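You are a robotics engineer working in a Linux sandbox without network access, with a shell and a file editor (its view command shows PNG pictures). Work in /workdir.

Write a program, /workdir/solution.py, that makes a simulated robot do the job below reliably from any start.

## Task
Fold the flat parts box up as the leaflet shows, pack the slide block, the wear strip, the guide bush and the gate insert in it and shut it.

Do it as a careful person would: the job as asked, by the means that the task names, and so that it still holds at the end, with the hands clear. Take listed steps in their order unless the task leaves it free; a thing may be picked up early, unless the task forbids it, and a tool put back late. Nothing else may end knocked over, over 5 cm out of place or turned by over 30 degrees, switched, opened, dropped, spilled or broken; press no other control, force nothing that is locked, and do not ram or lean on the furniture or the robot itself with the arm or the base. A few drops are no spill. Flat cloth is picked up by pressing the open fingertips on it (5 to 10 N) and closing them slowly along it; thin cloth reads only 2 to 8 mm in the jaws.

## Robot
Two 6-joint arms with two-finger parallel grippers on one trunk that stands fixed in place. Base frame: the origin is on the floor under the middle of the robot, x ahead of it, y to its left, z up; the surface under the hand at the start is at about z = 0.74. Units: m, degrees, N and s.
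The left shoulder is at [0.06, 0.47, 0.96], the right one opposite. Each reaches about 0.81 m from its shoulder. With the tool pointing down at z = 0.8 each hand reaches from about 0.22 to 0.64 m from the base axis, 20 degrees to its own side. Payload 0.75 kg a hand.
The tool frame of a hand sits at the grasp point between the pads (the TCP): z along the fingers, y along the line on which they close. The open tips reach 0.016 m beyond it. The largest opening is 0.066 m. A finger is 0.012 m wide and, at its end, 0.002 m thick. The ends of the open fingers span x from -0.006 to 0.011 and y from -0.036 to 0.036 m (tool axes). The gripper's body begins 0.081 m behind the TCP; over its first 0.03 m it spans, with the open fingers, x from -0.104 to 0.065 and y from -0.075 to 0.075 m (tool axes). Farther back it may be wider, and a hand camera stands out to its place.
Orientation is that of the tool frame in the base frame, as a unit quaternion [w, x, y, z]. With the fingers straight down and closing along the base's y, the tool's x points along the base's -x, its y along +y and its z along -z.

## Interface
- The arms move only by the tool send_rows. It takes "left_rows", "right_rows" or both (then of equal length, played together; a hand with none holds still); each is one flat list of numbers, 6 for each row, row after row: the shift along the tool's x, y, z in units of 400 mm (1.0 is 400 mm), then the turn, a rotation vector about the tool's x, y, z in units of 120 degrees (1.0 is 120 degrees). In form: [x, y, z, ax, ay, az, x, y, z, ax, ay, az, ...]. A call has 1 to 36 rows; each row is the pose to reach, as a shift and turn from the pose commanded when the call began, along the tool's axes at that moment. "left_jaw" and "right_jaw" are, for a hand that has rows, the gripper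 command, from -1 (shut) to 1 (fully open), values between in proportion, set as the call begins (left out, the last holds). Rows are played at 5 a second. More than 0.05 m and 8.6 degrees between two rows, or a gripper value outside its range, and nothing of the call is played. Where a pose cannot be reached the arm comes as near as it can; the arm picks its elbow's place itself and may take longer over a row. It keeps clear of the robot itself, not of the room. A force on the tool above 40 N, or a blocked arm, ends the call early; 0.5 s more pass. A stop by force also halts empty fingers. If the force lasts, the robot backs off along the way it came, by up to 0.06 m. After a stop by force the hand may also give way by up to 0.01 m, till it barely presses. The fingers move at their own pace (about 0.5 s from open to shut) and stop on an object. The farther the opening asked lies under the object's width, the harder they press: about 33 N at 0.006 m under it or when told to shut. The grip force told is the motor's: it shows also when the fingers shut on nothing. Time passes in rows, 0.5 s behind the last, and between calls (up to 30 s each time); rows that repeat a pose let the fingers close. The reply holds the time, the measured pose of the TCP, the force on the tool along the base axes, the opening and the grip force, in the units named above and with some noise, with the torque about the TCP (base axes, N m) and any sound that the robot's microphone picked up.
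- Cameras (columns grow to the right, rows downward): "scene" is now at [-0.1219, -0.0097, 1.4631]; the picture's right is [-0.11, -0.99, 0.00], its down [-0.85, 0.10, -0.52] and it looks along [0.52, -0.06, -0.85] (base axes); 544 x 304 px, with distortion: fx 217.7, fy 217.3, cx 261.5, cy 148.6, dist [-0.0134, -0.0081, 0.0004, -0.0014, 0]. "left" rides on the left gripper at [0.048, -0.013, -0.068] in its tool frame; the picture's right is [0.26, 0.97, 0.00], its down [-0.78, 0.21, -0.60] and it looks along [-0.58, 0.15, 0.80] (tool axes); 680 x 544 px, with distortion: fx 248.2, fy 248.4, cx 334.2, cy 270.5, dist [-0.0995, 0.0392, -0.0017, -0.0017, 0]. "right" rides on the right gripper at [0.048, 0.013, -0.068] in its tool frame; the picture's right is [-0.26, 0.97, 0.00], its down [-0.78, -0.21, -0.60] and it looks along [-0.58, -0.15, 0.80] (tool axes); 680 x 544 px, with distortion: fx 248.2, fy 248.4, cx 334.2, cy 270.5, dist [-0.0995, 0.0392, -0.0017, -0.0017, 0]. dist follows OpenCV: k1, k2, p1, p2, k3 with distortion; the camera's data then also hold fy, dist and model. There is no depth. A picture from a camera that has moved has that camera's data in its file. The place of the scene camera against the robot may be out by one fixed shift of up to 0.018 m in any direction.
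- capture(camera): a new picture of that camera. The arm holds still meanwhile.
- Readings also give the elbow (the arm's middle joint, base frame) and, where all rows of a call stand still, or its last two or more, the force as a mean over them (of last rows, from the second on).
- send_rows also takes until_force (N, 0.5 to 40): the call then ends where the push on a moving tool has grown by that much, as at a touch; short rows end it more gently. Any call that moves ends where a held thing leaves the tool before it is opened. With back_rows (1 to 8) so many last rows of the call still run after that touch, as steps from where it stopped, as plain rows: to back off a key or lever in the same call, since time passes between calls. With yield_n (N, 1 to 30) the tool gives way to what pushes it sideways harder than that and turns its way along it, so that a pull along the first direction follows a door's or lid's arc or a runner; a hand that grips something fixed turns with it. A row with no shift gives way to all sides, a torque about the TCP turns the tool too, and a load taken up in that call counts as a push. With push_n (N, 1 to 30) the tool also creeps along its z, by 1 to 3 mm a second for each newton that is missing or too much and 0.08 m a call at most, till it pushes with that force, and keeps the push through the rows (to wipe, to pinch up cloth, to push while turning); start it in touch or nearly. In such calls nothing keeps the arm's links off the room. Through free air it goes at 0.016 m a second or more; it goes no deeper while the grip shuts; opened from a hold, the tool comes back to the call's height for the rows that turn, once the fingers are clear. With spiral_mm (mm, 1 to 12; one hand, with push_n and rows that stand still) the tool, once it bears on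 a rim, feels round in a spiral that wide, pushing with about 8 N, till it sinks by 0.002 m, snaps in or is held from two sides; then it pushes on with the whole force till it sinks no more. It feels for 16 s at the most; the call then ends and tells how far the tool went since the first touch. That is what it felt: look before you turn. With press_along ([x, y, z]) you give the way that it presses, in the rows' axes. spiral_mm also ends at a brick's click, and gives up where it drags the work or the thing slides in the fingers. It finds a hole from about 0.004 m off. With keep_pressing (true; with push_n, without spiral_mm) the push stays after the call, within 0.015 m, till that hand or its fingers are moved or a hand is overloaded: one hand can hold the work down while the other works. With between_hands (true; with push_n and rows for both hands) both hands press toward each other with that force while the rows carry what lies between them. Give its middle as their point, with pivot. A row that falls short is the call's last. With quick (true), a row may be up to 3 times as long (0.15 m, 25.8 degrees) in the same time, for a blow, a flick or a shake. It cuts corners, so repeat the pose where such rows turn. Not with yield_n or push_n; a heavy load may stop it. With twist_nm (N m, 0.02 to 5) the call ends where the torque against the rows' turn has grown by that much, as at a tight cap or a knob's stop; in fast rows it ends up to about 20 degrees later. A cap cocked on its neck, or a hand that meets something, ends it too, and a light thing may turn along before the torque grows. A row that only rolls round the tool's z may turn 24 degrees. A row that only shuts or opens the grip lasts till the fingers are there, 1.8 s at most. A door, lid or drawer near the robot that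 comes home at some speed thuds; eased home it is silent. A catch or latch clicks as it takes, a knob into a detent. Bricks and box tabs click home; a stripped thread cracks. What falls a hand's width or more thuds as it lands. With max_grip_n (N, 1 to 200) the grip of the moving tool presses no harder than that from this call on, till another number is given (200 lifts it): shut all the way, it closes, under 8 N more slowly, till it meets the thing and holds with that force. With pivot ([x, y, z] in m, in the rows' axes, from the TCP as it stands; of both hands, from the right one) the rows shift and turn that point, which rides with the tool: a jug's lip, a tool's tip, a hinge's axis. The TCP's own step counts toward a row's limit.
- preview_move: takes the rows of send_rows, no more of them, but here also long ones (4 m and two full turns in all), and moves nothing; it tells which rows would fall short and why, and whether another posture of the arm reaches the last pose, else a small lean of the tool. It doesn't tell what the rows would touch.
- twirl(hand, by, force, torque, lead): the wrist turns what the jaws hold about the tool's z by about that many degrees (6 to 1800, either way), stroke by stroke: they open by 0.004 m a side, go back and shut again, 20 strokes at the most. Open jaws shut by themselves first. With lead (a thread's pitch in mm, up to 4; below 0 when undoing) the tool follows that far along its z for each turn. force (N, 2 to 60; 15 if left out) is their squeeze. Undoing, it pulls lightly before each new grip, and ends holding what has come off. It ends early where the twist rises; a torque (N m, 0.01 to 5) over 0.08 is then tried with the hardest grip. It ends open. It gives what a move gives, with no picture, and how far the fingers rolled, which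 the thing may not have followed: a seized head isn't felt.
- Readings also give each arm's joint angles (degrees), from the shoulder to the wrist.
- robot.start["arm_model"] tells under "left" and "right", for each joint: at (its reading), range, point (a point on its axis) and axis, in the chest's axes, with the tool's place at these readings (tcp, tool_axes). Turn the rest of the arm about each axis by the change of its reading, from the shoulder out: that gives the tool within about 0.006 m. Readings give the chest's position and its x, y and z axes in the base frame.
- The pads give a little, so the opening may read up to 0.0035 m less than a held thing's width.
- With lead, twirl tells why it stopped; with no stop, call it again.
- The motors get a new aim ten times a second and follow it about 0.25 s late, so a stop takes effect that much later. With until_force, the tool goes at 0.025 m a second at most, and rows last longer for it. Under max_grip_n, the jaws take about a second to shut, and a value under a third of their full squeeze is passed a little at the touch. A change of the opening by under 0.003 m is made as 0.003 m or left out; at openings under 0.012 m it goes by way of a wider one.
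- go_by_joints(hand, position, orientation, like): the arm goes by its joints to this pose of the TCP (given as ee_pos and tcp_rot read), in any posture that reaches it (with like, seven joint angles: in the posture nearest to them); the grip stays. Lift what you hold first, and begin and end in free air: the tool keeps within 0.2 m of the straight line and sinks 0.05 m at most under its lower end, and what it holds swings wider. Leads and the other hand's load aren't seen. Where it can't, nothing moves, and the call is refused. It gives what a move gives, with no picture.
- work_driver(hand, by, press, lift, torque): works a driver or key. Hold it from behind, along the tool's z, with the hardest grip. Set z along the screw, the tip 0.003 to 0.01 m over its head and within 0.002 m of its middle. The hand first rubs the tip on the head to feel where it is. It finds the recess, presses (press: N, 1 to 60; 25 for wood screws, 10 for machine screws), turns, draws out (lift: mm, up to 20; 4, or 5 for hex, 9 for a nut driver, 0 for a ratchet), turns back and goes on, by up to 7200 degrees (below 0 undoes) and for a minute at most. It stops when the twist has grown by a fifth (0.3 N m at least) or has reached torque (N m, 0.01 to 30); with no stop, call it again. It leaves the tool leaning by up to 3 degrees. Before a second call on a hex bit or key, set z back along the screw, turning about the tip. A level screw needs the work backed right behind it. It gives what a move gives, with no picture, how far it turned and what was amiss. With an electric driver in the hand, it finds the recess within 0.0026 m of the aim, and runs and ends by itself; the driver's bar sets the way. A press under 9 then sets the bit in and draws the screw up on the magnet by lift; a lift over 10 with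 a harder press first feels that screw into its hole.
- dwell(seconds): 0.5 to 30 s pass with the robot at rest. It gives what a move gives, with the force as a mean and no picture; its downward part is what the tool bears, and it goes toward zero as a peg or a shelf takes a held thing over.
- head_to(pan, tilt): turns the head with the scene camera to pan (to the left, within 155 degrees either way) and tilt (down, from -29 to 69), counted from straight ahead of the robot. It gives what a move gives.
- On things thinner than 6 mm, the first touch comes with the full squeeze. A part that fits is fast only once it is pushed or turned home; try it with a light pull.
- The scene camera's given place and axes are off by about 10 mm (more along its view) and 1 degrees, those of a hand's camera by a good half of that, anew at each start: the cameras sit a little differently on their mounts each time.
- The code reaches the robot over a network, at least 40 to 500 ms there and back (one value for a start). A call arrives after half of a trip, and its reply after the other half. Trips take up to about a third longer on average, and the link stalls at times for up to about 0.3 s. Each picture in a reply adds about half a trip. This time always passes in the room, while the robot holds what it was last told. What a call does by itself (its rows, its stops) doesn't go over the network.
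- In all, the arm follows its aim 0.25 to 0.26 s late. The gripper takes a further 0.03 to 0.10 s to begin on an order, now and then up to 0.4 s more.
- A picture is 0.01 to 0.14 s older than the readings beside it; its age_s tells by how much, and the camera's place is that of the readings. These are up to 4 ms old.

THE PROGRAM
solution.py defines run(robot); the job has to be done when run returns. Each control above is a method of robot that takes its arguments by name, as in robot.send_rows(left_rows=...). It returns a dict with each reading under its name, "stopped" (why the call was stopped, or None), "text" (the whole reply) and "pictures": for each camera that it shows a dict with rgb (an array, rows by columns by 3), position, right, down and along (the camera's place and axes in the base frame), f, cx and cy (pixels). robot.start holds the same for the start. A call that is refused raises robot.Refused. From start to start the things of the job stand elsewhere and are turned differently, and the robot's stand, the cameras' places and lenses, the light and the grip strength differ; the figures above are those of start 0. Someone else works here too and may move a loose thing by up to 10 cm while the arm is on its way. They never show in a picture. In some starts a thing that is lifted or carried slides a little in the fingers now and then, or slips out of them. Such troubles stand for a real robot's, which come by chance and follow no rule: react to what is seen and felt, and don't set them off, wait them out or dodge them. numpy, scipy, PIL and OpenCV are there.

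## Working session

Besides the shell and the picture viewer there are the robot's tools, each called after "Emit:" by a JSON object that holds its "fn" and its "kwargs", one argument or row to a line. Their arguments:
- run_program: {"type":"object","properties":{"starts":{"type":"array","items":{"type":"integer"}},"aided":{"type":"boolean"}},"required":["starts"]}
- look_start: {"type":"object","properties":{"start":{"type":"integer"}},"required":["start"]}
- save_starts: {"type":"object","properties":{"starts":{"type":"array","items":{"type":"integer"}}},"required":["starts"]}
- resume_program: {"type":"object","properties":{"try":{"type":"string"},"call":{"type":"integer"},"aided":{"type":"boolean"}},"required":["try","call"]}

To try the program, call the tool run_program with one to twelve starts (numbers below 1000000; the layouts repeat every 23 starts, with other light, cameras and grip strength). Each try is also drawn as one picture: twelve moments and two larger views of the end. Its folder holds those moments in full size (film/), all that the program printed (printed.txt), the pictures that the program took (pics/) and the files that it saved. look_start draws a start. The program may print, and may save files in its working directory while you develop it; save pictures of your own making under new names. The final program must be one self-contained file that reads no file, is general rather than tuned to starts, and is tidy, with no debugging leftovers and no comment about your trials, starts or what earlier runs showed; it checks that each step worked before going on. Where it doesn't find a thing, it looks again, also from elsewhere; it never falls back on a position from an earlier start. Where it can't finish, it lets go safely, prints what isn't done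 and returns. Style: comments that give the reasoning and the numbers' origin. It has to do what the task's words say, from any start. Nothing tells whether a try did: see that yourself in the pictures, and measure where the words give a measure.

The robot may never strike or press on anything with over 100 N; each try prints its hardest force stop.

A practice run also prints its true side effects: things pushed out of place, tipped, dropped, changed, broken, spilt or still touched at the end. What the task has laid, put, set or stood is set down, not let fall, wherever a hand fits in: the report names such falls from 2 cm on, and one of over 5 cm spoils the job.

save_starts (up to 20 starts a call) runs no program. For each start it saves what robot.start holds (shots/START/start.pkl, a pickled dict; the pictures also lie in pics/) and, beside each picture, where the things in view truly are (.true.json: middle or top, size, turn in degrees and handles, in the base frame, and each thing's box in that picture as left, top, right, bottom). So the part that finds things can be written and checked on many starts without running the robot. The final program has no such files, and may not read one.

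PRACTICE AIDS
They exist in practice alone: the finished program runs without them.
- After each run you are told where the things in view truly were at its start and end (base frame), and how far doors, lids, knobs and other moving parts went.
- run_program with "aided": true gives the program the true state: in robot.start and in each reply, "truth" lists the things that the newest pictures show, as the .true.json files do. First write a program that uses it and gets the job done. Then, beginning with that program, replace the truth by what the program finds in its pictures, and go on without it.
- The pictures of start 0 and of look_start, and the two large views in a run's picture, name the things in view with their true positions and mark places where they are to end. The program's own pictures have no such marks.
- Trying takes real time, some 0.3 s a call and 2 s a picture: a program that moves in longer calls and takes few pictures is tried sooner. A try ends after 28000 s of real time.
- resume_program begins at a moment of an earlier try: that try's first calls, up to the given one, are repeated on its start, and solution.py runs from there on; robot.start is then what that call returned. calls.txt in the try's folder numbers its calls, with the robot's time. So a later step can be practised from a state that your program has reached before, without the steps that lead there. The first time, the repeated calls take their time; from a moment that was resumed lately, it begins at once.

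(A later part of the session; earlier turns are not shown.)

```bash
cd /workdir; for s in 152 146 147 149 154; do python3 dev/show.py 85:$s 17 17 | cut -c1-150 | head -20; done; grep -n "def fits" -A 22 dev/src_084/n_job.py; grep -n "^def refit\|^def follow\|^def .*outcome" dev/src_084/*.py
```

```text
== 085_start152
STEP 17 shut the lid call 1110 t=1934 real 3267
 shut
 [-1 2 -3]
 pinch [1 -2 -0] 48.6
 pinch [2 -1 -0] 44.8
 pinch [2 -2 -1. ] 41.0
 pinch [3. -3 -1] 34.3
 pinch [4 -3 -0] 29.2
 [4 -3 -0] [-4 -9 2. ]
 [4 -3 -5] [-7. -10 10]
 [3 -3. -9] [-6 -10 15]
 STOP stopped in row 5 (right hand): the held thing left the tool; 
 pinch [2 -2. 2] 24.0
 [1 -1 0] [-5 -9 2]
 [1 -1 -5] [-5 -9. 10]
 [1 -1 -10] [-5 -9 17]
 pinch [3 -1 0] 21.3
 [3 -0 2. ] [-6. -10 2]
 [3 -1 1] [-4 -8 3]
== 085_start146
STEP 17 shut the lid call 1006 t=1552 real 3522
 shut
 [-1 0 -0]
 pinch [-1 -1 -1] 48.9
 pinch [-0 -1 -1] 45.0
 pinch [-0 -2 -1] 40.3
 pinch [0 -3 -1] 33.8
 pinch [2 -2 -0] 29.4
 [3. -2 -1] [-4 -8 2]
 [2 -2 -8] [-6 -11 14]
 STOP stopped in row 5 (right hand): the held thing left the tool; 
 pinch [2 -1 3] 23.4
 [2. -1 1. ] [-4 -7 2]
 [1 -1 -5] [-5 -9 14]
 [2 -3 -2] [-3 -6 7. ]
 [1. -1 -9. ]
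 seen 1051 fit 0.71 doubt 1 err 3 1 -1 BW-3 LID+3 FLAP+15 RBE-3 WRONG | [297 -163 y-165] BW=51 WT=79 IW=100 RBE=86 LBE=86 LID=51 FLAP=41 RW=92
 seen 1054 fit 0.75 doubt 0 err 4 -3 -1 FW-3 BW+34 LID+41 FLAP+45 RBE-3 WRONG | [297 -163 y-165]
 seen 1063 fit 0.71 doubt 1 err 2 0 -1 FLAP+17 RBE-3 WRONG | [297 -163 y-165]
== 085_start147
STEP 17 shut the lid call 884 t=1609 real 3400
 shut
 [-2 -0 -0]
 pinch [1 -1 -1] 48.6
 pinch [2. -2 -1. ] 44.6
 pinch [2 -3. -1] 41.0
 pinch [3 -4 -1] 36.2
 pinch [5 -4 -1] 29.8
 [5 -4 -0] [-4 -8 2]
 [5 -3 -5] [-5. -10 9. ]
 [4 -3 -10. ] [-6 -8 14. ]
 STOP stopped in row 5 (right hand): the held thing left the tool; 
 pinch [5 -2 3] 23.7
 [4 -1 1] [-5 -9 1]
 [4. -2 -5. ] [-6. -10 11]
 [3 -2 -10. ] [-6 -11. 18]
 pinch [2 -1 2] 21.1
 [2 -0 1] [-3 -10 2]
 [2 -1 2] [-4 -10 3]
== 085_start149
STEP 17 shut the lid call 1049 t=1846 real 3528
 shut
 [-6 2 0. ]
 pinch [0 0. -0] 48.3
 pinch [0 -0 -0] 44.1
 pinch [1. -0 -0] 40.1
 pinch [0 -1 -0] 35.7
 pinch [1 -2 -0] 28.6
 [3 -2. -0] [-5 -12 3]
 [-0 -0 -5] [-5 -15 8]
 [-0. -1 -9. ] [-5 -15 12]
 pinch [-0 -1 3] 24.4
 [2 -1 0. ] [-5 -14 3]
 [2 -2 -2] [-5 -16 5]
 [2 -2 -3] [-5. -15 6]
 [0 -3 -9]
 seen 1093 fit 0.06 doubt 0 err 12 -64 -33 BW+35 LID+29 FLAP+38 WRONG | [296 -9 y-118] BW=51 RBE=86 LBE=86 LID=49 FLAP=51 LW=94
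 seen 1096 fit 0.12 doubt 0 err -10 -74 -21 BW+36 LID+36 FLAP+34 WRONG | [296 -9 y-118]
 seen 1105 fit 0.08 doubt 0 err 19 -65 -26 BW+35 LID+35 FLAP+34 WRONG | [296 -9 y-118]
== 085_start154
STEP 17 shut the lid call 1258 t=2127 real 3519
 shut
 [-4 2 -1]
 pinch [-0 -0 0] 49.1
 pinch [-0 0 0] 44.9
 pinch [-0. -0. -0] 40.7
 pinch [-0 0 -0] 35.6
 pinch [0 0 0] 28.4
 [1 -0 0] [-4 -9 3]
 [1 -0 0. ] [-3 -10 3]
 [1. -1. -1] [-3 -11 4]
 [1 -1 -6. ]
 seen 1296 fit 0.31 doubt 0 err 37 -41 -0 BW+35 LID+45 FLAP+44 RBE-3 WRONG | [295 -54 y-137] BW=50 RBE=86 LID=48 FLAP=41
 seen 1299 fit 0.50 doubt 0 err -25 -25 -0 RBE-4 WRONG | [295 -54 y-137]
 seen 1308 fit 0.51 doubt 0 err -26 -25 -0 RBE-3 WRONG | [295 -54 y-137]
 seen 1308 fit 0.56 doubt 8 err -27 -25 -0 RFE-30 RBE-33 LFE-8 LBE-31 LW+15 WRONG | [295 -54 y-137]
 search 0.44
 search 0.43
 search 0.42
64:    def fits(self, slack, outcomes=AS_IT_WAS, least=GOOD_FIT, doubt=3 * DEG):
65-        """Fit each outcome to the newest pictures and keep the best, if it agrees with them."""
66-        box = max((follow(self.views[-3:], self.box, outcome, slack) for outcome in outcomes), key=lambda box: box.support)
67-        box = judged(self, box, outcomes, least)  #DBG
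68-        good = box.fit > least and box.doubt < doubt
69-        self.box = box if good else self.box
70-        return good
71-
72-    def take_overviews(self, outcomes, count):
73-        arm, box = self.hands.right, self.box
74-        target = (box.rims(["floor", "lid"]).mean(0) + box.rims(list(outcomes[0]) or ["floor"]).mean(0)) / 2
75-        for _ in range(count):
76-            self.hands.go(arm, overview(arm, target, box.frame[:3, 1], 0.31, self.views[-2:]))
77-            self.views.append(self.hands.look(arm))
78-
79-    def search_table(self, outcomes):
80-        self.park(*self.hands.arms)
81-        scene = self.scene()
82-        shapes = [self.box.changed({name: np.mean(angles) * DEG for name, angles in outcome.items()}) for outcome in outcomes]
83-        found = max((search_box(scene, shape, self.bench) for shape in shapes), key=lambda box: box.fit)
84-        if found.fit > SPOTTED:
85-            self.box = Box(found.x, found.y, found.yaw, self.box.folds)
86-
dev/src_084/g_follow.py:45:def follow(views, box, outcome, slack):
```

```bash
cd /workdir; cat > /tmp/tab.py <<'EOF'
import glob,re,os
for r in ['080','081','082','083','085']:
    for d in sorted(glob.glob(f'*/{r}_start*')):
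        st={};pose=None;inshut=False;rounds=[];first=True;pk=None;fin=[]
        for l in open(d+'/printed.txt'):
            if l.startswith('STEP 17') or (l.startswith('STEP') and 'shut the lid' in l): inshut=True
            if not inshut:
                if '|' in l and 'seen' in l:
                    t=l.split('|')[1]
                    m=re.search(r'\[(.*?)\]',t)
                    if m: pose=m.group(1)
                    for k,v in re.findall(r'([A-Z]+)=(-?\d+)',t): st[k]=int(v)
            elif first:
                if 'pinch' in l: rounds.append(l.strip())
                if 'seen' in l and rounds: first=False
                if 'MISHAP' in l: fin.append('X')
        if rounds:
            print(os.path.basename(d)[:12].replace('start',''),len(rounds)-4,''.join(fin) or '-',pose,' '.join(f'{k}={st.get(k)}' for k in ['LS','RS','FW','IW','BW','LID','FLAP','LW','RW']), re.sub(r'\s+',' ',rounds[min(4,len(rounds)-1)])[6:])
EOF
python3 /tmp/tab.py | sort -k2,2n -k3,3
```

```text
(no output)
```

```bash
cd /workdir; d=$(ls -d */085_start148); echo $d; ls $d; grep -n "STEP" $d/printed.txt | tail -2; tail -5 $d/printed.txt; cat dev/show.py
```

```text
runs/085_start148
calls.txt
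film
film.png
log.txt
meta.pkl
pics
printed.txt
solution.py
step01.ck
step02.ck
step03.ck
step04.ck
step05.ck
step06.ck
step07.ck
step08.ck
step09.ck
step10.ck
step11.ck
step12.ck
step13.ck
step14.ck
step15.ck
step16.ck
step17.ck
v0004.jpg
v0007.jpg
v0010.jpg
v0013.jpg
v0016.jpg
v0019.jpg
v0022.jpg
v0025.jpg
v0028.jpg
v0031.jpg
v0035.jpg
v0038.jpg
v0041.jpg
v0044.jpg
v0047.jpg
v0050.jpg
v0053.jpg
v0056.jpg
v0059.jpg
v0061.jpg
v0064.jpg
v0067.jpg
v0068.jpg
v0071.jpg
v0076.jpg
v0079.jpg
v0082.jpg
v0085.jpg
v0099.jpg
v0102.jpg
v0105.jpg
v0123.jpg
v0126.jpg
v0129.jpg
v0143.jpg
v0146.jpg
v0149.jpg
v0168.jpg
v0171.jpg
v0174.jpg
v0186.jpg
v0189.jpg
v0192.jpg
v0202.jpg
v0205.jpg
v0208.jpg
v0221.jpg
v0224.jpg
v0227.jpg
v0239.jpg
v0242.jpg
v0245.jpg
v0261.jpg
v0264.jpg
v0267.jpg
v0283.jpg
v0286.jpg
v0289.jpg
v0305.jpg
v0308.jpg
v0311.jpg
v0325.jpg
v0328.jpg
v0331.jpg
v0341.jpg
v0344.jpg
v0347.jpg
v0358.jpg
v0372.jpg
v0384.jpg
v0412.jpg
v0415.jpg
v0418.jpg
v0421.jpg
v0431.jpg
v0434.jpg
v0437.jpg
v0452.jpg
v0455.jpg
v0458.jpg
v0479.jpg
v0482.jpg
v0485.jpg
v0500.jpg
v0503.jpg
v0506.jpg
v0530.jpg
v0533.jpg
v0536.jpg
v0545.jpg
v0548.jpg
v0551.jpg
v0565.jpg
v0568.jpg
v0571.jpg
v0584.jpg
v0587.jpg
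v0590.jpg
v0610.jpg
v0613.jpg
v0617.jpg
v0620.jpg
v0624.jpg
v0634.jpg
v0637.jpg
v0641.jpg
v0667.jpg
v0670.jpg
v0674.jpg
v0677.jpg
v0681.jpg
v0705.jpg
v0708.jpg
v0711.jpg
v0715.jpg
v0718.jpg
v0721.jpg
v0745.jpg
v0748.jpg
v0752.jpg
v0755.jpg
v0759.jpg
v0785.jpg
v0788.jpg
v0791.jpg
v0795.jpg
v0798.jpg
v0802.jpg
v0821.jpg
v0824.jpg
v0827.jpg
v0831.jpg
v0834.jpg
v0837.jpg
v0861.jpg
v0864.jpg
v0868.jpg
v0871.jpg
v0874.jpg
v0884.jpg
v0887.jpg
v0891.jpg
v0894.jpg
v0897.jpg
v0908.jpg
v0911.jpg
v0915.jpg
v0918.jpg
v0930.jpg
v0933.jpg
v0937.jpg
v0940.jpg
v0943.jpg
v0971.jpg
v0975.jpg
v0978.jpg
v0982.jpg
v0985.jpg
v0988.jpg
v1014.jpg
v1017.jpg
v1021.jpg
v1024.jpg
v1027.jpg
v1030.jpg
v1033.jpg
v1036.jpg
v1039.jpg
v1042.jpg
v1045.jpg
v1048.jpg
v1051.jpg
v1065.jpg
v1068.jpg
v1072.jpg
v1075.jpg
v1079.jpg
v1102.jpg
v1105.jpg
v1108.jpg
v1111.jpg
v1141.jpg
v1144.jpg
v1147.jpg
v1150.jpg
v1153.jpg
v1189.jpg
v1192.jpg
v1195.jpg
v1198.jpg
v1201.jpg
v1204.jpg
v1207.jpg
v1210.jpg
v1212.jpg
v1215.jpg
v1218.jpg
v1221.jpg
v1224.jpg
v1227.jpg
v1230.jpg
v1260.jpg
v1263.jpg
v1266.jpg
v1269.jpg
v1272.jpg
v1275.jpg
v1278.jpg
v1281.jpg
v1283.jpg
v1286.jpg
v1289.jpg
v1292.jpg
mishap: the jaws hold more than the guide bush
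mishap: sabotage
mishap: stopped in row 8 (right hand): the held thing left the tool; the commanded pose is now the measured one
mishap: the lid has come down on a wall
Stopped: the box cannot be made out. Not done: shut the lid.
#!/usr/bin/env python3
# show.py run[:start,start] [from step] [to step] [-v]
import sys,re,glob
a=[x for x in sys.argv[1:] if x!='-v']; verbose='-v' in sys.argv
run,_,st=a[0].partition(':'); lo=int(a[1]) if len(a)>1 else 0; hi=int(a[2]) if len(a)>2 else 99
for d in sorted(glob.glob(f'/workdir/runs/{int(run):03d}_*')):
    if st and re.sub(r'.*start','',d) not in st.split(','): continue
    print('==',d[14:]); last={}; step=0; out=''
    for l in open(d+'/log.txt'):
        l=l.rstrip()
        m=re.match(r'STEP (\d+)',l)
        if m: step=int(m[1])
        def f(m):
            same=m[1] in last and abs(last[m[1]]-int(m[2]))<=1
            if not same: last[m[1]]=int(m[2])
            return '' if same else m[0]
        if not l.startswith('END'): l=re.sub(r' ([A-Z]{2,4})=(-?\d+)',f,l)
        if not lo<=step<=hi: continue
        if not verbose:
            if l.startswith('    .'): continue
            m=re.match(r'   route room (-?\d+)',l)
            if m and int(m[1])>3: continue
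            if re.match(r'  seen \d+ fit (0\.[789]|1)\d* err -?[0-3] -?[0-3] -?[01] *\|[^=]*$',l) and not out.startswith(' slide'): continue
        out=l if not l.startswith(('  seen','   route')) or not out.startswith(' slide') else (' slide' if out!=' slide' or l.startswith('   route') else '')
        l=re.sub(r'(\d)\.\d(?=[ \]])',r'\1',l) if not verbose and 'zero' not in l and 'grip' not in l else l
        l=re.sub(r' +',' ',l).replace('[ ','[').replace('stops so far: ','').replace('the commanded pose is now the measured one','').replace('(the readings are from after the stop)','')
        print(l[:190])
```

```bash
cd /workdir; sed -i "s#printed.txt#log.txt#; s#'080','081'#'080','081','084'#" /tmp/tab.py; python3 /tmp/tab.py | sort -k2,2n -k3,3
```

```text
080_69 1 - 332.0 -150.1 y-159.0 LS=89 RS=89 FW=90 IW=100 BW=31 LID=None FLAP=57 LW=89 RW=89 [ 5. -5.9 0.4] 31.3
080_71 1 - 339.8 -146.4 y-162.0 LS=89 RS=89 FW=90 IW=98 BW=32 LID=None FLAP=57 LW=94 RW=86 [ 3.7 -6.5 -1. ] 31.1
080_75 1 - 337.7 -149.1 y-161.0 LS=89 RS=89 FW=90 IW=99 BW=30 LID=None FLAP=57 LW=94 RW=94 [ 4.5 -3.7 -2.1] 29.7
080_77 1 - 330.6 -158.7 y-164.0 LS=89 RS=88 FW=90 IW=100 BW=30 LID=None FLAP=56 LW=89 RW=89 [ 4.9 -6.9 -0.7] 31.3
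080_81 1 - 327.7 -100.3 y-155.0 LS=89 RS=89 FW=90 IW=98 BW=30 LID=None FLAP=56 LW=93 RW=95 [ 5.5 -6.5 -2.8] 30.6
080_86 1 - 330.1 -95.7 y-156.0 LS=89 RS=89 FW=90 IW=98 BW=31 LID=None FLAP=57 LW=89 RW=94 [ 5.6 -6.6 -1.3] 31.2
080_87 1 - 332.3 -102.2 y-155.0 LS=89 RS=89 FW=90 IW=98 BW=31 LID=None FLAP=56 LW=87 RW=88 [ 8.6 -7.2 -0.5] 29.5
080_88 1 - 313.8 -102.0 y-154.0 LS=89 RS=88 FW=90 IW=99 BW=30 LID=None FLAP=57 LW=93 RW=92 [ 5.2 -6.2 -0. ] 32.3
080_90 1 - 336.8 -151.6 y-159.0 LS=89 RS=89 FW=90 IW=97 BW=31 LID=None FLAP=57 LW=90 RW=91 [ 3.6 -5.3 -2. ] 29.9
080_91 1 - 330.5 -100.8 y-155.0 LS=89 RS=89 FW=90 IW=98 BW=29 LID=None FLAP=56 LW=89 RW=89 [ 4.6 -6.7 -3.2] 31.3
081_100 1 - 342.9 -158.0 y-164.0 LS=89 RS=89 FW=90 IW=98 BW=30 LID=None FLAP=57 LW=88 RW=89 [ 5.6 -6.5 -0.6] 29.5
081_101 1 - 330.8 -145.0 y-158.0 LS=89 RS=89 FW=90 IW=97 BW=30 LID=None FLAP=56 LW=91 RW=89 [ 3.3 -5.1 -3.6] 32.3
081_102 1 - 331.6 -103.0 y-156.0 LS=90 RS=89 FW=90 IW=100 BW=32 LID=None FLAP=58 LW=90 RW=91 [ 7.6 -6.1 -0.3] 31.2
081_103 1 - 328.5 -101.9 y-155.0 LS=89 RS=89 FW=90 IW=100 BW=30 LID=None FLAP=57 LW=93 RW=95 [ 5.7 -6. -1.6] 30.8
081_105 1 - 338.1 -147.1 y-162.0 LS=89 RS=89 FW=90 IW=99 BW=31 LID=None FLAP=57 LW=89 RW=95 [ 4. -5.3 -1.3] 29.8
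081_107 1 - 332.8 -101.1 y-156.0 LS=89 RS=89 FW=90 IW=99 BW=32 LID=None FLAP=57 LW=91 RW=90 [ 5.7 -5.2 -2.4] 29.6
081_108 1 - 332.6 -105.0 y-154.0 LS=89 RS=89 FW=90 IW=98 BW=31 LID=None FLAP=57 LW=94 RW=95 [ 5.4 -6. -1. ] 29.4
081_112 1 - 332.9 -145.8 y-159.0 LS=89 RS=89 FW=90 IW=98 BW=31 LID=None FLAP=58 LW=97 RW=91 [ 3.9 -6.1 -1.4] 29.8
081_93 1 - 331.8 -101.8 y-155.0 LS=90 RS=89 FW=90 IW=98 BW=32 LID=None FLAP=57 LW=93 RW=88 [ 6.7 -6. -1.6] 30.0
081_96 1 - 340.4 -148.0 y-162.0 LS=90 RS=89 FW=90 IW=97 BW=30 LID=None FLAP=56 LW=90 RW=90 [ 5.6 -5.8 -0.5] 31.0
081_97 1 - 302.6 -129.9 y-170.0 LS=89 RS=89 FW=90 IW=99 BW=31 LID=None FLAP=57 LW=90 RW=90 [ 4.6 -5. -1.8] 31.2
081_99 1 - 339.2 -150.0 y-161.0 LS=89 RS=89 FW=90 IW=97 BW=31 LID=None FLAP=57 LW=94 RW=94 [ 4. -6.2 -1.5] 29.6
080_72 3 X 332.1 -104.2 y-154.0 LS=89 RS=89 FW=90 IW=100 BW=30 LID=None FLAP=57 LW=89 RW=95 [ 6.8 -5.2 -0.1] 31.2
080_83 3 X 330.7 -100.0 y-155.0 LS=90 RS=89 FW=90 IW=99 BW=30 LID=None FLAP=57 LW=93 RW=95 [ 7.3 -6.9 -2. ] 29.4
Traceback (most recent call last):
  File "/tmp/tab.py", line 5, in <module>
    for l in open(d+'/log.txt'):
             ~~~~^^^^^^^^^^^^^^
FileNotFoundError: [Errno 2] No such file or directory: 'runs/084_start200/log.txt'
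```

View /workdir/runs/085_start148/v1198.jpg

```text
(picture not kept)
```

```bash
cd /workdir; sed -i "s#'080','081','084',##" /tmp/tab.py; python3 /tmp/tab.py | sort -k2,2n -k3,3 | sed 's/ LID=None//; s/ FW=90//'; for r in 080_start69 082_start113 083_start125 085_start143; do echo $r; grep -n "for flap in\|for lids in\|for lid, flap in" runs/$r/solution.py; done; diff <(sed -n '/^class Hands/,/^class [A-GI-Z]/p' runs/081_start100/solution.py) <(sed -n '/^class Hands/,/^class [A-GI-Z]/p' runs/085_start143/solution.py) | head -70;  diff <(sed -n '/^class Lid/,/^class [A-KM-Z]/p' runs/081_start100/solution.py) <(sed -n '/^class Lid/,/^class [A-KM-Z]/p' runs/085_start143/solution.py) | head -50
```

```text
082_118 1 - 335.1 -102.6 y-155.0 LS=90 RS=89 IW=100 BW=31 FLAP=57 LW=92 RW=90 [ 1.9 -2.2 0.7] 31.2
082_122 1 - 331.1 -118.3 y-154.0 LS=89 RS=89 IW=98 BW=31 FLAP=57 LW=90 RW=91 [ 3.1 -1.6 -0.2] 30.7
082_123 1 - 305.9 -164.0 y-165.0 LS=90 RS=89 IW=98 BW=31 FLAP=57 LW=92 RW=89 [ 1.9 -4.1 0.4] 31.2
083_126 1 - 318.2 -118.7 y-154.0 LS=89 RS=89 IW=99 BW=30 FLAP=56 LW=90 RW=89 [ 4.9 -5.9 -2. ] 29.7
083_128 1 - 317.4 -129.0 y-156.0 LS=90 RS=89 IW=99 BW=31 FLAP=57 LW=95 RW=93 [ 4.2 -5.1 0.3] 31.0
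083_129 1 - 331.7 -101.1 y-156.0 LS=89 RS=88 IW=97 BW=30 LID=2 FLAP=57 LW=91 RW=93 [ 6.5 -6.4 0.5] 31.4
083_134 1 - 329.1 -116.2 y-155.0 LS=90 RS=89 IW=99 BW=32 FLAP=57 LW=90 RW=90 [ 5. -4.9 -0.9] 32.0
083_135 1 - 330.9 -93.7 y-156.0 LS=89 RS=89 IW=98 BW=30 FLAP=57 LW=93 RW=93 [ 5.4 -5.4 -0.5] 32.3
085_144 1 - 337.7 -122.3 y-157.0 LS=90 RS=89 IW=98 BW=31 FLAP=57 LW=94 RW=93 [ 6. -6.2 -0. ] 26.9
085_145 1 - 335.3 -118.3 y-156.0 LS=90 RS=89 IW=99 BW=30 FLAP=56 LW=94 RW=90 [ 5.6 -5. -1.9] 29.2
085_151 1 - 320.6 -140.7 y-159.0 LS=90 RS=89 IW=99 BW=31 FLAP=57 LW=90 RW=94 [ 4.2 -6.2 -2.6] 27.3
085_154 1 - 313.1 -122.4 y-149.0 LS=89 RS=89 IW=98 BW=30 FLAP=51 LW=90 RW=90 [0.2 0.2 0.1] 28.4
082_113 2 - 325.8 -104.5 y-153.0 LS=89 RS=89 IW=96 BW=31 FLAP=57 LW=90 RW=91 [ 3.6 -3.8 -0.4] 31.2
082_114 2 - 335.6 -101.5 y-156.0 LS=89 RS=89 IW=98 BW=31 FLAP=57 LW=89 RW=88 [ 3.3 -3.2 -0.1] 31.2
082_117 2 - 316.8 -107.5 y-150.0 LS=89 RS=89 IW=100 BW=31 FLAP=56 LW=89 RW=90 [ 7.2 -7.1 -1. ] 29.6
085_146 2 - 293.6 -141.9 y-166.0 LS=89 RS=89 IW=99 BW=31 FLAP=56 LW=88 RW=93 [ 2.5 -2.3 -0.1] 29.4
085_149 2 - 327.3 -100.0 y-155.0 LS=89 RS=89 IW=98 BW=30 FLAP=57 LW=96 RW=89 [ 1.5 -2.2 -0.1] 28.6
085_147 3 - 294.2 -120.3 y-152.0 LS=89 RS=89 IW=97 BW=31 FLAP=57 LW=94 RW=95 [ 5.2 -4.1 -1.4] 29.8
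085_152 3 - 325.9 -141.7 y-159.0 LS=89 RS=89 IW=96 BW=32 FLAP=57 LW=95 RW=94 [ 4.7 -3.7 -0.4] 29.2
082_116 3 X 347.0 -86.0 y-160.0 LS=89 RS=89 IW=98 BW=31 FLAP=57 LW=95 RW=90 [ 7.4 -5.7 -0.6] 32.4
082_119 3 X 330.5 -98.7 y-155.0 LS=90 RS=89 IW=96 BW=30 FLAP=57 LW=93 RW=96 [ 6. -6. -1.3] 31.2
082_120 3 X 336.3 -153.5 y-160.0 LS=89 RS=89 IW=98 BW=30 FLAP=56 LW=90 RW=90 [ 5.1 -6.6 -1.6] 31.3
082_121 3 X 334.5 -122.2 y-156.0 LS=89 RS=89 IW=99 BW=31 FLAP=57 LW=92 RW=94 [ 7.2 -5.7 -0.6] 31.2
082_124 3 X 301.2 -95.5 y-152.0 LS=90 RS=89 IW=99 BW=32 FLAP=57 LW=96 RW=95 [ 6.7 -5.2 -0.7] 30.0
083_125 3 X 335.3 -106.8 y-155.0 LS=90 RS=89 IW=98 BW=30 FLAP=57 LW=95 RW=91 [ 7.7 -5.6 -1.8] 30.4
083_127 3 X 324.7 -95.3 y-153.0 LS=90 RS=89 IW=98 BW=30 FLAP=57 LW=90 RW=95 [ 6.6 -5.5 -7.5] 30.8
083_130 3 X 329.8 -100.0 y-155.0 LS=89 RS=88 IW=100 BW=30 FLAP=56 LW=90 RW=94 [ 6.6 -6. -2.1] 32.3
083_131 3 X 321.7 -122.0 y-148.0 LS=90 RS=89 IW=99 BW=30 FLAP=56 LW=90 RW=93 [ 4.8 -3.1 -1.4] 31.0
083_132 3 X 322.5 -78.3 y-161.0 LS=89 RS=89 IW=96 BW=29 FLAP=57 LW=92 RW=89 [ 6.2 -4.7 -0.2] 31.5
083_133 3 X 339.1 -132.4 y-161.0 LS=89 RS=89 IW=100 BW=30 FLAP=58 LW=94 RW=88 [ 5.9 -5.2 -1.9] 29.3
083_136 3 X 331.9 -101.6 y-155.0 LS=89 RS=89 IW=96 BW=31 FLAP=52 LW=89 RW=89 [ 6.6 -5.8 -1.3] 29.4
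085_143 3 X 309.1 -168.7 y174.0 LS=89 RS=89 IW=99 BW=31 FLAP=57 LW=90 RW=92 [ 1. -1.4 -0.6] 29.0
085_148 3 X 315.4 -122.0 y-148.0 LS=90 RS=89 IW=99 BW=29 FLAP=57 LW=89 RW=92 [ 7.9 -6.8 -2.8] 29.3
085_150 3 X 327.6 -98.2 y-155.0 LS=90 RS=89 IW=96 BW=30 FLAP=52 LW=93 RW=94 [ 7.6 -6.2 -1.9] 27.4
085_153 3 X 330.4 -99.3 y-155.0 LS=90 RS=89 IW=98 BW=31 FLAP=56 LW=89 RW=89 [ 5.5 -5.7 0.8] 27.5
080_start69
1703:        for lid, flap in ((57, 72), (59, 85), (61, 98), (62, 110)):
1707:        for flap in (122, 132, 142):
1711:            for lids in ((65, 67, 69), (71, 73, 75), (76, 77, 78)):
082_start113
1857:        for lid, flap in ((57, 72), (59, 85), (61, 98), (62, 110)):
1861:        for flap in (122, 132, 142):
1865:            for lids in ((65, 67, 69), (71, 73, 75), (76, 77, 78)):
083_start125
1875:        for lid, flap in ((57, 72), (59, 85), (61, 98), (62, 110)):
1879:        for flap in (122, 132, 142):
1883:            for lids in ((65, 67, 69), (71, 73, 75), (76, 77, 78)):
085_start143
1901:        for lid, flap in ((57, 72), (59, 85), (61, 98), (62, 110)):
1905:        for flap in (127, 136, 145):
1909:            for lids in ((65, 67, 69), (71, 73, 75), (76, 77, 78)):
32a33,35
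>             if stopped and "left the tool" in stopped:
>                 # The moving hand is then held from as far above its reading as it sags.
>                 arm.told = arm.order_for(arm.tool)
62c62
<         for flap in (122, 132, 142):
---
>         for flap in (127, 136, 145):
```

```bash
cd /workdir; diff <(grep -v '#DBG' runs/081_start100/solution.py) <(grep -v '#DBG' runs/082_start113/solution.py) | cut -c1-170 | head -330
```

```text
1150c1150,1151
<             push = self.goal(tilt, span, press * (1 - 0.3 * tilt), other)
---
>             # As the panel rises, its edge comes nearer the pin by some 7 mm a radian.
>             push = self.goal(tilt, span - 7 * MM * max(tilt, 0), press * (1 - 0.3 * tilt), other)
1155,1157c1156,1157
<         for part in tilts:
<             span = self.arm.width
<             self.hands.play(self.arm, [goal(tilt) for tilt in np.radians(part)])
---
>         span = self.arm.width
>         self.hands.play(self.arm, [goal(tilt) for tilt in np.radians(tilts)])
1172,1173c1172,1173
<         self.land(18)
<         self.prise(self.span, 10, 19, [(-1, 1, 3, 5, 7.5, 10), range(13, 38, 3)], 38 * MM)
---
>         self.land(14)
>         self.prise(self.span, 10, 19, [-2, -1, *range(1, 22, 2), *range(25, 38, 3)], 38 * MM)
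1175c1175
<         self.prise(self.span - 2 * MM, 7, 15, [range(2, 43, 4)], 19 * MM)
---
>         self.prise(self.span - 2 * MM, 7, 15, range(2, 43, 4), 19 * MM)
1495c1495,1496
< BINS = 18         # directions in which edges are told apart
---
> LEVELS = (TABLE + BOARD, TABLE + CARD / 2)   # a part lies on the board, or else on the table or the box's floor
> BINS = 18   # directions in which edges are told apart
1510a1512,1529
> def edge_strengths(rgb, spread=3):
>     """For each direction, how clearly a picture shows an edge across it (0 to 1), within `spread` pixels."""
>     dx, dy = np.gradient(cv2.GaussianBlur(np.log(rgb + 10), (0, 0), 0.8), axis=(0, 1))
>     maps = []
>     for a in np.arange(BINS) * np.pi / BINS:
>         across, along = np.abs(dx * np.cos(a) + dy * np.sin(a)), np.abs(dy * np.cos(a) - dx * np.sin(a))
>         strength = (across - 1.5 * along).max(2).clip(0).astype(np.float32)
>         strength = cv2.GaussianBlur(cv2.dilate(strength, np.ones((spread, spread), np.uint8)), (0, 0), 0.8)
>         maps.append(strength / (strength + 0.04))
>     return np.array(maps)
> 
> 
> def not_robot(view):
>     """The bush is as black as the robot, but only the robot reaches the picture's lower edge."""
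>     labels = cv2.connectedComponents(view.hidden.astype(np.uint8))[1]
>     return ((labels == 0) | ~np.isin(labels, labels[-1])).astype(np.uint8)
> 
> 
1512c1531
<     """For each direction, how clearly the views show an edge across it on a level plane (0 to 1, a cell a mm)."""
---
>     """The views' edge strengths on a level plane, a cell a mm."""
1518,1528c1537,1538
<         # The bush is as black as the robot, but only the robot reaches the picture's lower edge.
<         labels = cv2.connectedComponents(view.hidden.astype(np.uint8))[1]
<         free = (labels == 0) | ~np.isin(labels, labels[-1])
<         valid = cv2.erode(cv2.remap(free.astype(np.uint8), pixels, None, cv2.INTER_NEAREST), np.ones((5, 5), np.uint8))
<         top = cv2.GaussianBlur(cv2.remap(np.log(view.rgb.astype(np.float32) + 10), pixels, None, cv2.INTER_LINEAR), (0, 0), 0.8)
<         dx, dy = np.gradient(top, axis=(0, 1))
<         for k, a in enumerate(np.arange(BINS) * np.pi / BINS):
<             across, along = np.abs(dx * np.cos(a) + dy * np.sin(a)), np.abs(dy * np.cos(a) - dx * np.sin(a))
<             strength = (across - 1.5 * along).max(2).clip(0).astype(np.float32)
<             strength = cv2.GaussianBlur(cv2.dilate(strength, np.ones((3, 3), np.uint8)), (0, 0), 0.8)
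<             total[k] += valid * strength / (strength + 0.04)
---
>         valid = cv2.erode(cv2.remap(not_robot(view), pixels, None, cv2.INTER_NEAREST), np.ones((5, 5), np.uint8))
>         total += valid * edge_strengths(cv2.remap(view.rgb.astype(np.float32), pixels, None, cv2.INTER_LINEAR))
1533,1534c1543,1560
< def search_parts(views, centre, reach, floors):
<     """The parts that lie within reach of a point on one of the given levels, as name: pose of the middle.
---
> def level_fits(views, name, T, box):
>     """Whether the ground round a part goes with its height. 40 % of the board's blue is pale, but at most 12 % of the wood's."""
>     size = np.array(PARTS[name][0]) * MM
>     on_board = T[2, 3] - size[2] / 2 > TABLE + BOARD / 2
>     if (np.abs(carry(inverse(box.frame), T[:3, 3]))[:2] < np.array([91, 71]) * MM).all():
>         return not on_board
>     corners = carry(T, size * [(x, y, z) for x in (-0.5, 0.5) for y in (-0.5, 0.5) for z in (-0.5, 0.5)])
>     ring = carry(T, np.insert(top_edges(name)[:32, :2] * MM * (1 + 12 * MM / size[:2]), 2, -size[2] / 2, 1))
>     grey = [True, False]
>     for view in views:
>         hull, pixels = cv2.convexHull(view.project(corners).astype(np.float32)), view.project(ring)
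>         pixels = pixels[view.shows(pixels) & [cv2.pointPolygonTest(hull, p, True) < -1 for p in pixels.tolist()]]
>         grey += list(view.sample(view.pale, pixels) > 0.22 * (view.sample(view.rgb[..., 2].astype(float), pixels) + 5))
>     return np.mean(grey) > 0.3 if on_board else np.mean(grey) < 0.7
> 
> 
> def search_parts(views, centre, reach, box):
>     """The parts that lie flat within reach of a point, as name: pose of the middle.
1539c1565
<     for floor in floors:
---
>     for floor in LEVELS:
1554c1580,1581
<         if score > 0.66 and name not in parts and all(apart(T, other)[0] > 25 * MM for other in parts.values()):
---
>         if (score > 0.66 and name not in parts and all(apart(T, other)[0] > 25 * MM for other in parts.values())
>                 and level_fits(views, name, T, box)):
1559,1560c1586,1637
< def part_rim(name, T):
<     return carry(T, np.insert(top_edges(name)[:32, :2], 2, PARTS[name][0][2] / 2, 1) * MM)
---
> def wire_frame(name):
>     """Points on all of a part's edges, their directions, and the normals of the two faces that meet in each."""
>     size, rows = np.array(PARTS[name][0]) * MM, []
>     for k, (x, y, across) in enumerate(top_edges(name)):
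>         out = heading(across) * np.sign(heading(across) @ (x, y, 0))
>         rows += [(np.array([x, y, 0]) * MM + up * size[2] / 2, np.cross(out, Z), up, out if k < 32 else up) for up in (Z, -Z)]
>     if name != "guide bush":
>         rows += [(size * (x, y, z) / 2, Z, x * X, y * Y) for x in (1, -1) for y in (1, -1) for z in (-0.55, 0, 0.55)]
>     return np.array(rows).transpose(1, 0, 2)
> 
> 
> def search_tipped(views, name, centre, others):
>     """The pose of a part that may stand on its side or lean on something, within 0.1 m of a point; or None.
> 
>     Poses are drawn at random; the best ones are varied by less and less, against ever sharper edges."""
>     frame, random, count = wire_frame(name), np.random.default_rng(0), 100000
> 
>     def poses(states):
>         R = Rotation.from_euler("ZYZ", states[:, 2:5]).as_matrix()
>         return R, np.column_stack([states[:, :2], states[:, 5] - (R[:, 2] @ frame[0].T).min(1)])
> 
>     def scores(states, maps, stride):
>         R, middle = poses(states)
>         points, along, *normals = (each[::stride] @ R.transpose(0, 2, 1) for each in frame)
>         points, total = points + middle[:, None], 0
>         for view, edges in zip(views, maps):
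>             pixels = view.project(points)
>             du, dv = np.moveaxis(view.project(points + along * MM) - pixels, 2, 0)
>             weight = np.hypot(du, dv) * (np.sum(normals * (view.camera[:3, 3] - points), 3) > 0).any(0) + 1e-9
>             u, v = np.moveaxis(np.clip(pixels + 0.5, 0, np.subtract(view.hidden.shape[::-1], 1)).astype(int), 2, 0)
>             total += np.average(edges[np.round(np.arctan2(-dv, du) * BINS / np.pi).astype(int) % BINS, v, u], 1, weight)
>         return total / len(views) * np.all([np.hypot(*(middle - T[:3, 3]).T[:2]) > 22 * MM for T in others], 0)
> 
>     # A state is x, y, the heading of the tilt, the tilt, the turn about the face's normal, and the ground's height.
>     states = np.column_stack([centre[:2] + random.uniform(-0.1, 0.1, (count, 2)), random.uniform(0, 2 * np.pi, count),
>                               random.uniform(0, 120 * DEG, count).clip(0, 90 * DEG), random.integers(0, 4, count) * 90 * DEG,
>                               random.choice(LEVELS, count)])
>     step = np.array([5 * MM, 5 * MM, 14 * DEG, 14 * DEG, 5 * DEG, 2 * MM])
>     for spread, kept, share in ((9, 800, 1), (7, 400, 0.7), (5, 200, 0.5), (3, 100, 0.3), (3, 50, 0.15), (2, 20, 0.1), (2, 1, 0)):
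>         maps = [np.where(not_robot(view), edge_strengths(view.rgb.astype(np.float32), spread), 0.3) for view in views]
>         score = np.concatenate([scores(some, maps, 3 if spread > 7 else 1) for some in np.array_split(states, len(states) // 2000 + 1)])
>         best = states[np.argsort(-score)[:kept]]
>         states = np.vstack([best] + [best + random.normal(size=best.shape) * step * share for _ in range(25)])
>         states[:, 5] = states[:, 5].clip(TABLE - 2 * MM, TABLE + BOARD + 3 * MM)
>     R, middle = poses(best)
>     return pose(R[0], middle[0]) if score.max() > 0.62 else None
> 
> 
> def obstacles_to(name, parts, box):
>     """Points on the box's rims and on the top faces of the other parts."""
>     return np.vstack([box.rims(CREASES)] + [carry(T, np.insert(top_edges(other)[:32, :2] * share, 2, PARTS[other][0][2] / 2, 1) * MM)
>                                             for other, T in parts.items() if other != name for share in (1, 0.5)])
1576d1652
<         self.opening = min(self.width + 20 * MM, OPEN)
1580a1657,1659
>         # The jaws open less widely where a neighbour is near.
>         spare = np.clip(2 * clearance(self.pick, self.width, obstacles) - 8 * MM, 10 * MM, 20 * MM)
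>         self.opening = min(self.width + spare, OPEN)
1595c1674
<         self.room = min(clearance(self.place, self.width + 8 * MM, obstacles), clearance(self.pick, self.opening, obstacles) + 4 * MM,
---
>         self.room = min(clearance(self.place, self.width + 8 * MM, obstacles), 2 * clearance(self.pick, self.opening, obstacles),
1597a1677,1679
>     def holds(self):
>         return abs(self.arm.width - self.width) < 5 * MM
> 
1599c1681
<         if abs(self.arm.width - self.width) > 5 * MM:
---
>         if not self.holds():
1612,1615c1694,1704
<         hands.move(arm, self.path[0])
<         self.check()
<         hands.play(arm, self.path)
<         hands.settle(arm)
---
>         try:
>             hands.move(arm, self.path[0])
>             self.check()
>             hands.play(arm, self.path)
>             hands.settle(arm)
>         except Mishap:
>             # A part that is still held is not let fall: it goes back to where it lay.
>             hands.set_jaws(arm, 0)
>             if self.holds():
>                 hands.move(arm, *self.path[np.argmin([apart(T, arm.tool)[0] for T in self.path])::-1], self.pick)
>             raise
1626a1716,1747
> def shove(hands, name, parts, box):
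>     """Press a fingertip on a part and draw it 35 mm into the clear; if it stands or leans, that lays it flat."""
>     arm, part, obstacles = hands.left, parts[name], obstacles_to(name, parts, box)
>     size, upward = np.array(PARTS[name][0]) * MM, part[2, :3]
>     face = np.abs(upward).argmax()
>     top = part[:3, 3] + part[:3, face] * np.sign(upward[face]) * size[face] / 2
>     # As a leaning part slides off its prop, its face sinks under the finger.
>     sink = (face == 2) * (top[2] - part[2, 3] + np.abs(upward) @ size / 2 - size[2])
> 
>     def promise(way):
>         downhill = way @ part[:3, 2] * np.sign(upward[2])
>         room = np.hypot(*(obstacles - top - way * 35 * MM).T[:2]).min()
>         return min(room / MM, 60) + 60 * (downhill if face == 2 else abs(downhill)) + 5 * way @ unit(box.frame[:3, 3] - top)
> 
>     def merit(T):
>         path = [raised(T, HOVER), T, stroke @ T]
>         return min(arm.path_ease(path) / DEG, 10, min(clearance(each, 0, obstacles) for each in path) / MM + 4) - 10 * T[2, 2]
> 
>     headings = [heading(angle) for angle in np.radians(np.arange(0, 360, 20))]
>     stroke = pose(None, max(headings, key=promise) * 35 * MM - Z * sink)
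>     T = max((placed(top, leaning(lean * DEG, a, b)) for lean in (0, 18, 36) for a in headings[::2 if lean else 18] for b in headings[::2]), key=merit)
>     hands.go(arm, raised(T, HOVER))
>     hands.move(arm, raised(T, 10 * MM), step=20 * MM, jaw=0)
>     hands.settle(arm)
>     for depth in (5, 10, 15):
>         hands.move(arm, raised(T, -depth * MM), step=3 * MM)
>         if arm.lag()[2] < -3.5 * MM:
>             break
>     hands.move(arm, stroke @ arm.aim, step=4 * MM)
>     hands.move(arm, raised(arm.aim, HOVER), step=15 * MM)
> 
> 
1640c1761
<     obstacles = np.vstack([box.rims(CREASES)] + [part_rim(other, T) for other, T in parts.items() if other != name])
---
>     obstacles = obstacles_to(name, parts, box)
1904c2025
<         for _ in range(3):
---
>         for _ in range(4):
1929,1930c2050,2051
<         for _ in range(6):
<             if self.angle(name) >= 20:
---
>         for enough in (20,) * 4 + (17,) * 7:
>             if self.angle(name) >= enough:
1964c2085
<         for _ in range(4):
---
>         for _ in range(6):
1998c2119
<         for _ in range(4):
---
>         for _ in range(6):
2044c2165
<         for _ in range(6):
---
>         for _ in range(8):
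2079c2200
<         for further in (0, 15 * MM, 30 * MM, 0):
---
>         for further in (0, 15 * MM, 30 * MM) * 2:
2088c2209,2211
<         """Look where the part was last seen, then along the table. A second picture from elsewhere tells its height."""
---
>         """Look where the part was last, then along the table; tell whether it lies flat.
> 
>         A second picture from elsewhere tells its height; one that is tipped takes a third."""
2089a2213,2217
> 
>         def one_more(views, target, distance):
>             hands.go(left, overview(left, target, Y, distance, views))
>             return views + [hands.look(left)]
> 
2095,2097c2223,2224
<                 hands.go(left, overview(left, target, Y, 0.28, views))
<                 views.append(hands.look(left))
<                 seen = search_parts(views, target, 0.2, (TABLE + BOARD, TABLE + CARD / 2))
---
>                 views = one_more(views, target, 0.28)
>                 seen = search_parts(views, target, 0.2, self.box)
2103c2230,2238
<                 return
---
>                 return True
>         for target in targets[:3]:
>             views = []
>             while len(views) < 3:
>                 views = one_more(views, target, 0.22)
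>             tipped = search_tipped(views, name, target, [T for other, T in self.parts.items() if other != name])
>             if tipped is not None:
>                 self.parts[name] = tipped
>                 return False
2109,2111c2244,2245
<         floor = known[2, 3] - PARTS[name][0][2] * MM / 2
<         seen = search_parts([self.hands.look(arm)], known[:3, 3], 0.1, (floor,))
<         self.parts[name] = seen.get(name, known)
---
>         seen = search_parts([self.hands.look(arm)], known[:3, 3], 0.1, self.box)
>         self.parts.update(seen)
2116a2251,2255
>         transfer = best_transfer(hands, arms, name, self.parts, self.box)
>         if transfer is None or transfer.ease < 2 * DEG or transfer.room < 0:
>             self.park(hands.left)
>             self.stand(FOR_PACKING, lambda box: packing_ease(hands.left, box))
>             self.park(hands.right)
2134,2136c2273,2275
<         set_down = False
<         for _ in range(8):
<             seen = False
---
>         set_down, tried_at = False, []
>         for _ in range(14):
>             seen, transfer = False, None
2139,2140c2278,2280
<                 self.find_part(name)
<                 if set_down and in_place(name, self.parts[name], self.box):
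---
>                 flat = self.find_part(name)
>                 part = self.parts[name]
>                 if flat and set_down and in_place(name, part, self.box):
2143,2146c2283,2292
<                 transfer = self.reach_for(name)
<                 transfer.run()
<                 set_down, self.parts[name] = True, transfer.target
<                 seen = self.still_there(name, transfer.arm)
---
>                 # Where two tries have failed, something that was not reckoned with is in the way.
>                 if flat and sum(apart(part, T)[0] < 12 * MM for T in tried_at) < 2:
>                     tried_at.append(part)
>                     transfer = self.reach_for(name)
>                     transfer.run()
>                     set_down, self.parts[name] = True, transfer.target
>                     seen = self.still_there(name, transfer.arm)
>                 else:
>                     tried_at = []
>                     shove(hands, name, self.parts, self.box)
2148a2295,2296
>                 if transfer is not None:
>                     self.parts[name] = pose(None, np.r_[transfer.arm.tool[:2, 3], TABLE + BOARD])
2155,2156d2302
<             if not set_down and packing_ease(left, self.box) < 4 * DEG:
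```

```bash
cd /workdir; for s in 81:100 81:93 82:113 82:119 83:125; do python3 dev/show.py $s 17 17 -v | cut -c1-150 | head -24; done
```

```text
== 081_start100
STEP 17 shut the lid call 1009 t=1582 real 2517
 shut
 seen 1012 fit 0.87 err 2 0 -1 | [342.9 -158.0 y-164.0]
 [-2.2 1.8 -0.3]
 pinch [2.8 -2.7 -0.2] 48.7
 pinch [2.6 -3.6 -1. ] 44.6
 pinch [3.3 -4.2 -0.7] 40.9
 pinch [3.7 -5.2 -0.9] 36.3
 pinch [5.6 -6.5 -0.6] 29.5
 [5.5 -6.7 -1.1] [-4.9 -5.7 1.5]
 [5.8 -6.3 -0.7] [-5.3 -7.3 2.7]
 [6. -6.2 -0.1] [-6.4 -8.2 3. ]
 [1.1 -2.7 -5.3]
 seen 1046 fit 0.93 doubt 0.0 err 1 -0 -1 RBE-6 LBE-3 | [342.9 -160.0 y-164.0] BW=87 RBE=90 LBE=90 LID=93 FLAP=87
END DONE t=1658 real 2632 [345 -154 741 y-164 t0] RS=89 LS=89 BW=87 WT=81 IW=98 RBE=90 LID=93 FLAP=87 RW=89
== 081_start93
STEP 17 shut the lid call 1017 t=1534 real 2661
 shut
 seen 1020 fit 0.88 err 1 1 -1 | [331.8 -101.8 y-155.0]
 [-2.9 2. -0.4]
 pinch [3.5 -2.7 0.4] 48.6
 pinch [4.1 -2.9 -0.4] 44.8
 pinch [4.5 -3.5 -0.5] 41.0
 pinch [5.3 -5. -1. ] 36.2
 pinch [6.7 -6. -1.6] 30.0
 [8. -6. -1.3] [-5.5 -9.6 2.5]
 [8.7 -6.1 -0.6] [-6.7 -11.1 3.1]
 [8.6 -6.2 -0.3] [-6.3 -12.3 3. ]
 [2.5 -2.6 -3. ]
 seen 1055 fit 0.96 doubt 0.0 err 1 1 -0 RBE-5 LBE-3 | [331.8 -102.8 y-155.0] BW=88 RBE=90 LBE=89 LID=93 FLAP=85 LW=91
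END DONE t=1612 real 2781 [329 -99 741 y-155 t0] RS=89 BW=88 RBE=90 LBE=89 LID=93 RW=88
== 082_start113
STEP 17 shut the lid call 1142 t=1866 real 3214
 shut
 seen 1145 fit 0.96 err 1 0 -0 WT-3 | [325.8 -104.5 y-153.0]
 [-3.1 0.5 -2.6]
 pinch [2.4 -3.1 -1.6] 49.1
 pinch [1.6 -1.8 -1.7] 45.2
 pinch [3.2 -3.9 -0.9] 40.6
 pinch [2.3 -2.6 -0.4] 35.9
 pinch [3.6 -3.8 -0.4] 31.2
 [3.4 -2.9 0. ] [-5.4 -11.4 1.8]
 [2.9 -2.9 -3.1] [-6.3 -13.4 6.1]
 [2.3 -3.2 -7.9] [-5.7 -12.9 11.4]
 pinch [4. -3.1 1.4] 26.5
 [2.9 -2.2 -0.6] [-5.8 -11.5 2.1]
 [3.3 -2.8 -1.4] [-5.9 -13.9 3.6]
 [4.1 -3.9 -2.5] [-6.1 -11.8 4.9]
 [1.1 -1.4 -6. ]
 seen 1182 fit 0.66 doubt 0.0 err 1 -1 0 BW+34 LID+41 FLAP+50 WRONG | [331.8 -124.5 y-151.0] BW=51 RBE=86 LBE=86 LID=52 FLAP=35 RW=90
 seen 1185 fit 0.69 doubt 0.0 err 0 0 0 BW+37 LID+41 FLAP+50 WRONG | [331.8 -124.5 y-151.0]
 seen 1194 fit 0.68 doubt 0.0 err -0 0 0 BW+37 LID+41 FLAP+50 WRONG | [331.8 -124.5 y-151.0]
 seen 1194 fit 0.69 doubt 8.0 err 0 0 0 BW+38 LID+41 FLAP+50 RFE-8 RBE-31 RW-17 LFE-6 LBE-29 LW-29 WRONG | [331.8 -124.5 y-151.0]
 search 0.47
 search 0.47
== 082_start119
STEP 17 shut the lid call 1195 t=1996 real 3581
 shut
 seen 1198 fit 0.90 err 0 -1 -1 | [330.5 -98.7 y-155.0]
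 [-4.1 0.7 -3.3]
 pinch [3.1 -2.9 -0.2] 48.5
 pinch [3.7 -4. -0.5] 44.5
 pinch [4.2 -4.4 -0.9] 40.8
 pinch [4.7 -5.5 -1.2] 36.0
 pinch [6. -6. -1.3] 31.2
 [6.3 -5.3 -0.9] [-6. -10.5 2.6]
 [5.7 -5.2 -5.8] [-7.5 -13.4 8.7]
 [5.2 -5.2 -10.6] [-7.3 -14.4 12.2]
 STOP stopped in row 5 (right hand): the held thing left the tool; 
 pinch [-0.5 -3.6 -8. ] 26.5
 [-2.8 -2.1 -11.1] [-5.2 -14. 2.4]
 pinch [-1.3 -4. -8.4] 22.2
 [-1.6 -2.2 -10.5] [-5.5 -14.2 1.8]
 MISHAP the lid has come down on a wall
 seen 1238 fit 0.89 doubt 0.0 err 1 -1 0 RBE-5 LBE-4 | [333.5 -108.7 y-155.0] BW=86 RBE=89 LBE=89 LID=80 FLAP=93
 shut
 seen 1241 fit 0.94 err 1 -0 0 RBE-5 LBE-4 | [333.5 -108.7 y-155.0]
 [-1.8 1.2 -9.2]
 seen 1259 fit 0.91 doubt 0.0 err 1 0 0 RBE-5 LBE-4 | [335.5 -106.7 y-155.0] LID=90 FLAP=90
== 083_start125
STEP 17 shut the lid call 1664 t=3081 real 5538
 shut
 seen 1668 fit 0.91 err 1 -0 0 | [335.3 -106.8 y-155.0]
 [-4.9 3.1 -2.5]
 pinch [5.1 -2.8 -1.3] 49.3
 pinch [5.5 -4.1 -1.6] 45.5
 pinch [5.3 -4.3 -1. ] 40.9
 pinch [6.1 -5.3 -2.1] 36.2
 pinch [7.7 -5.6 -1.8] 30.4
 [9. -5.8 -2.1] [-5.9 -10.6 2.7]
 [8.3 -5.7 -6.5] [-7.3 -13.8 9.1]
 STOP stopped in row 2 (right hand): the held thing left the tool; 
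 pinch [5. -8.5 -8.2] 26.6
 [4.1 -8.2 -9.7] [-6.6 -11.1 1.4]
 pinch [5.1 -8.7 -6.3] 22.9
 [4.2 -8.1 -8. ] [-5.6 -11.6 2.3]
 MISHAP the lid has come down on a wall
 seen 1709 fit 0.95 doubt 1.4 err 0 -1 0 | [340.3 -115.8 y-155.0] BW=48 WT=80 RBE=86 LBE=86 LID=42 RW=90 LW=93
 shut
 seen 1712 fit 0.91 err 0 -1 0 | [340.3 -115.8 y-155.0]
 [0.4 -1.3 -3. ]
 pinch [0.8 -0.8 -0.8] 48.4
 pinch [1.8 -1.5 -2.1] 44.6
```

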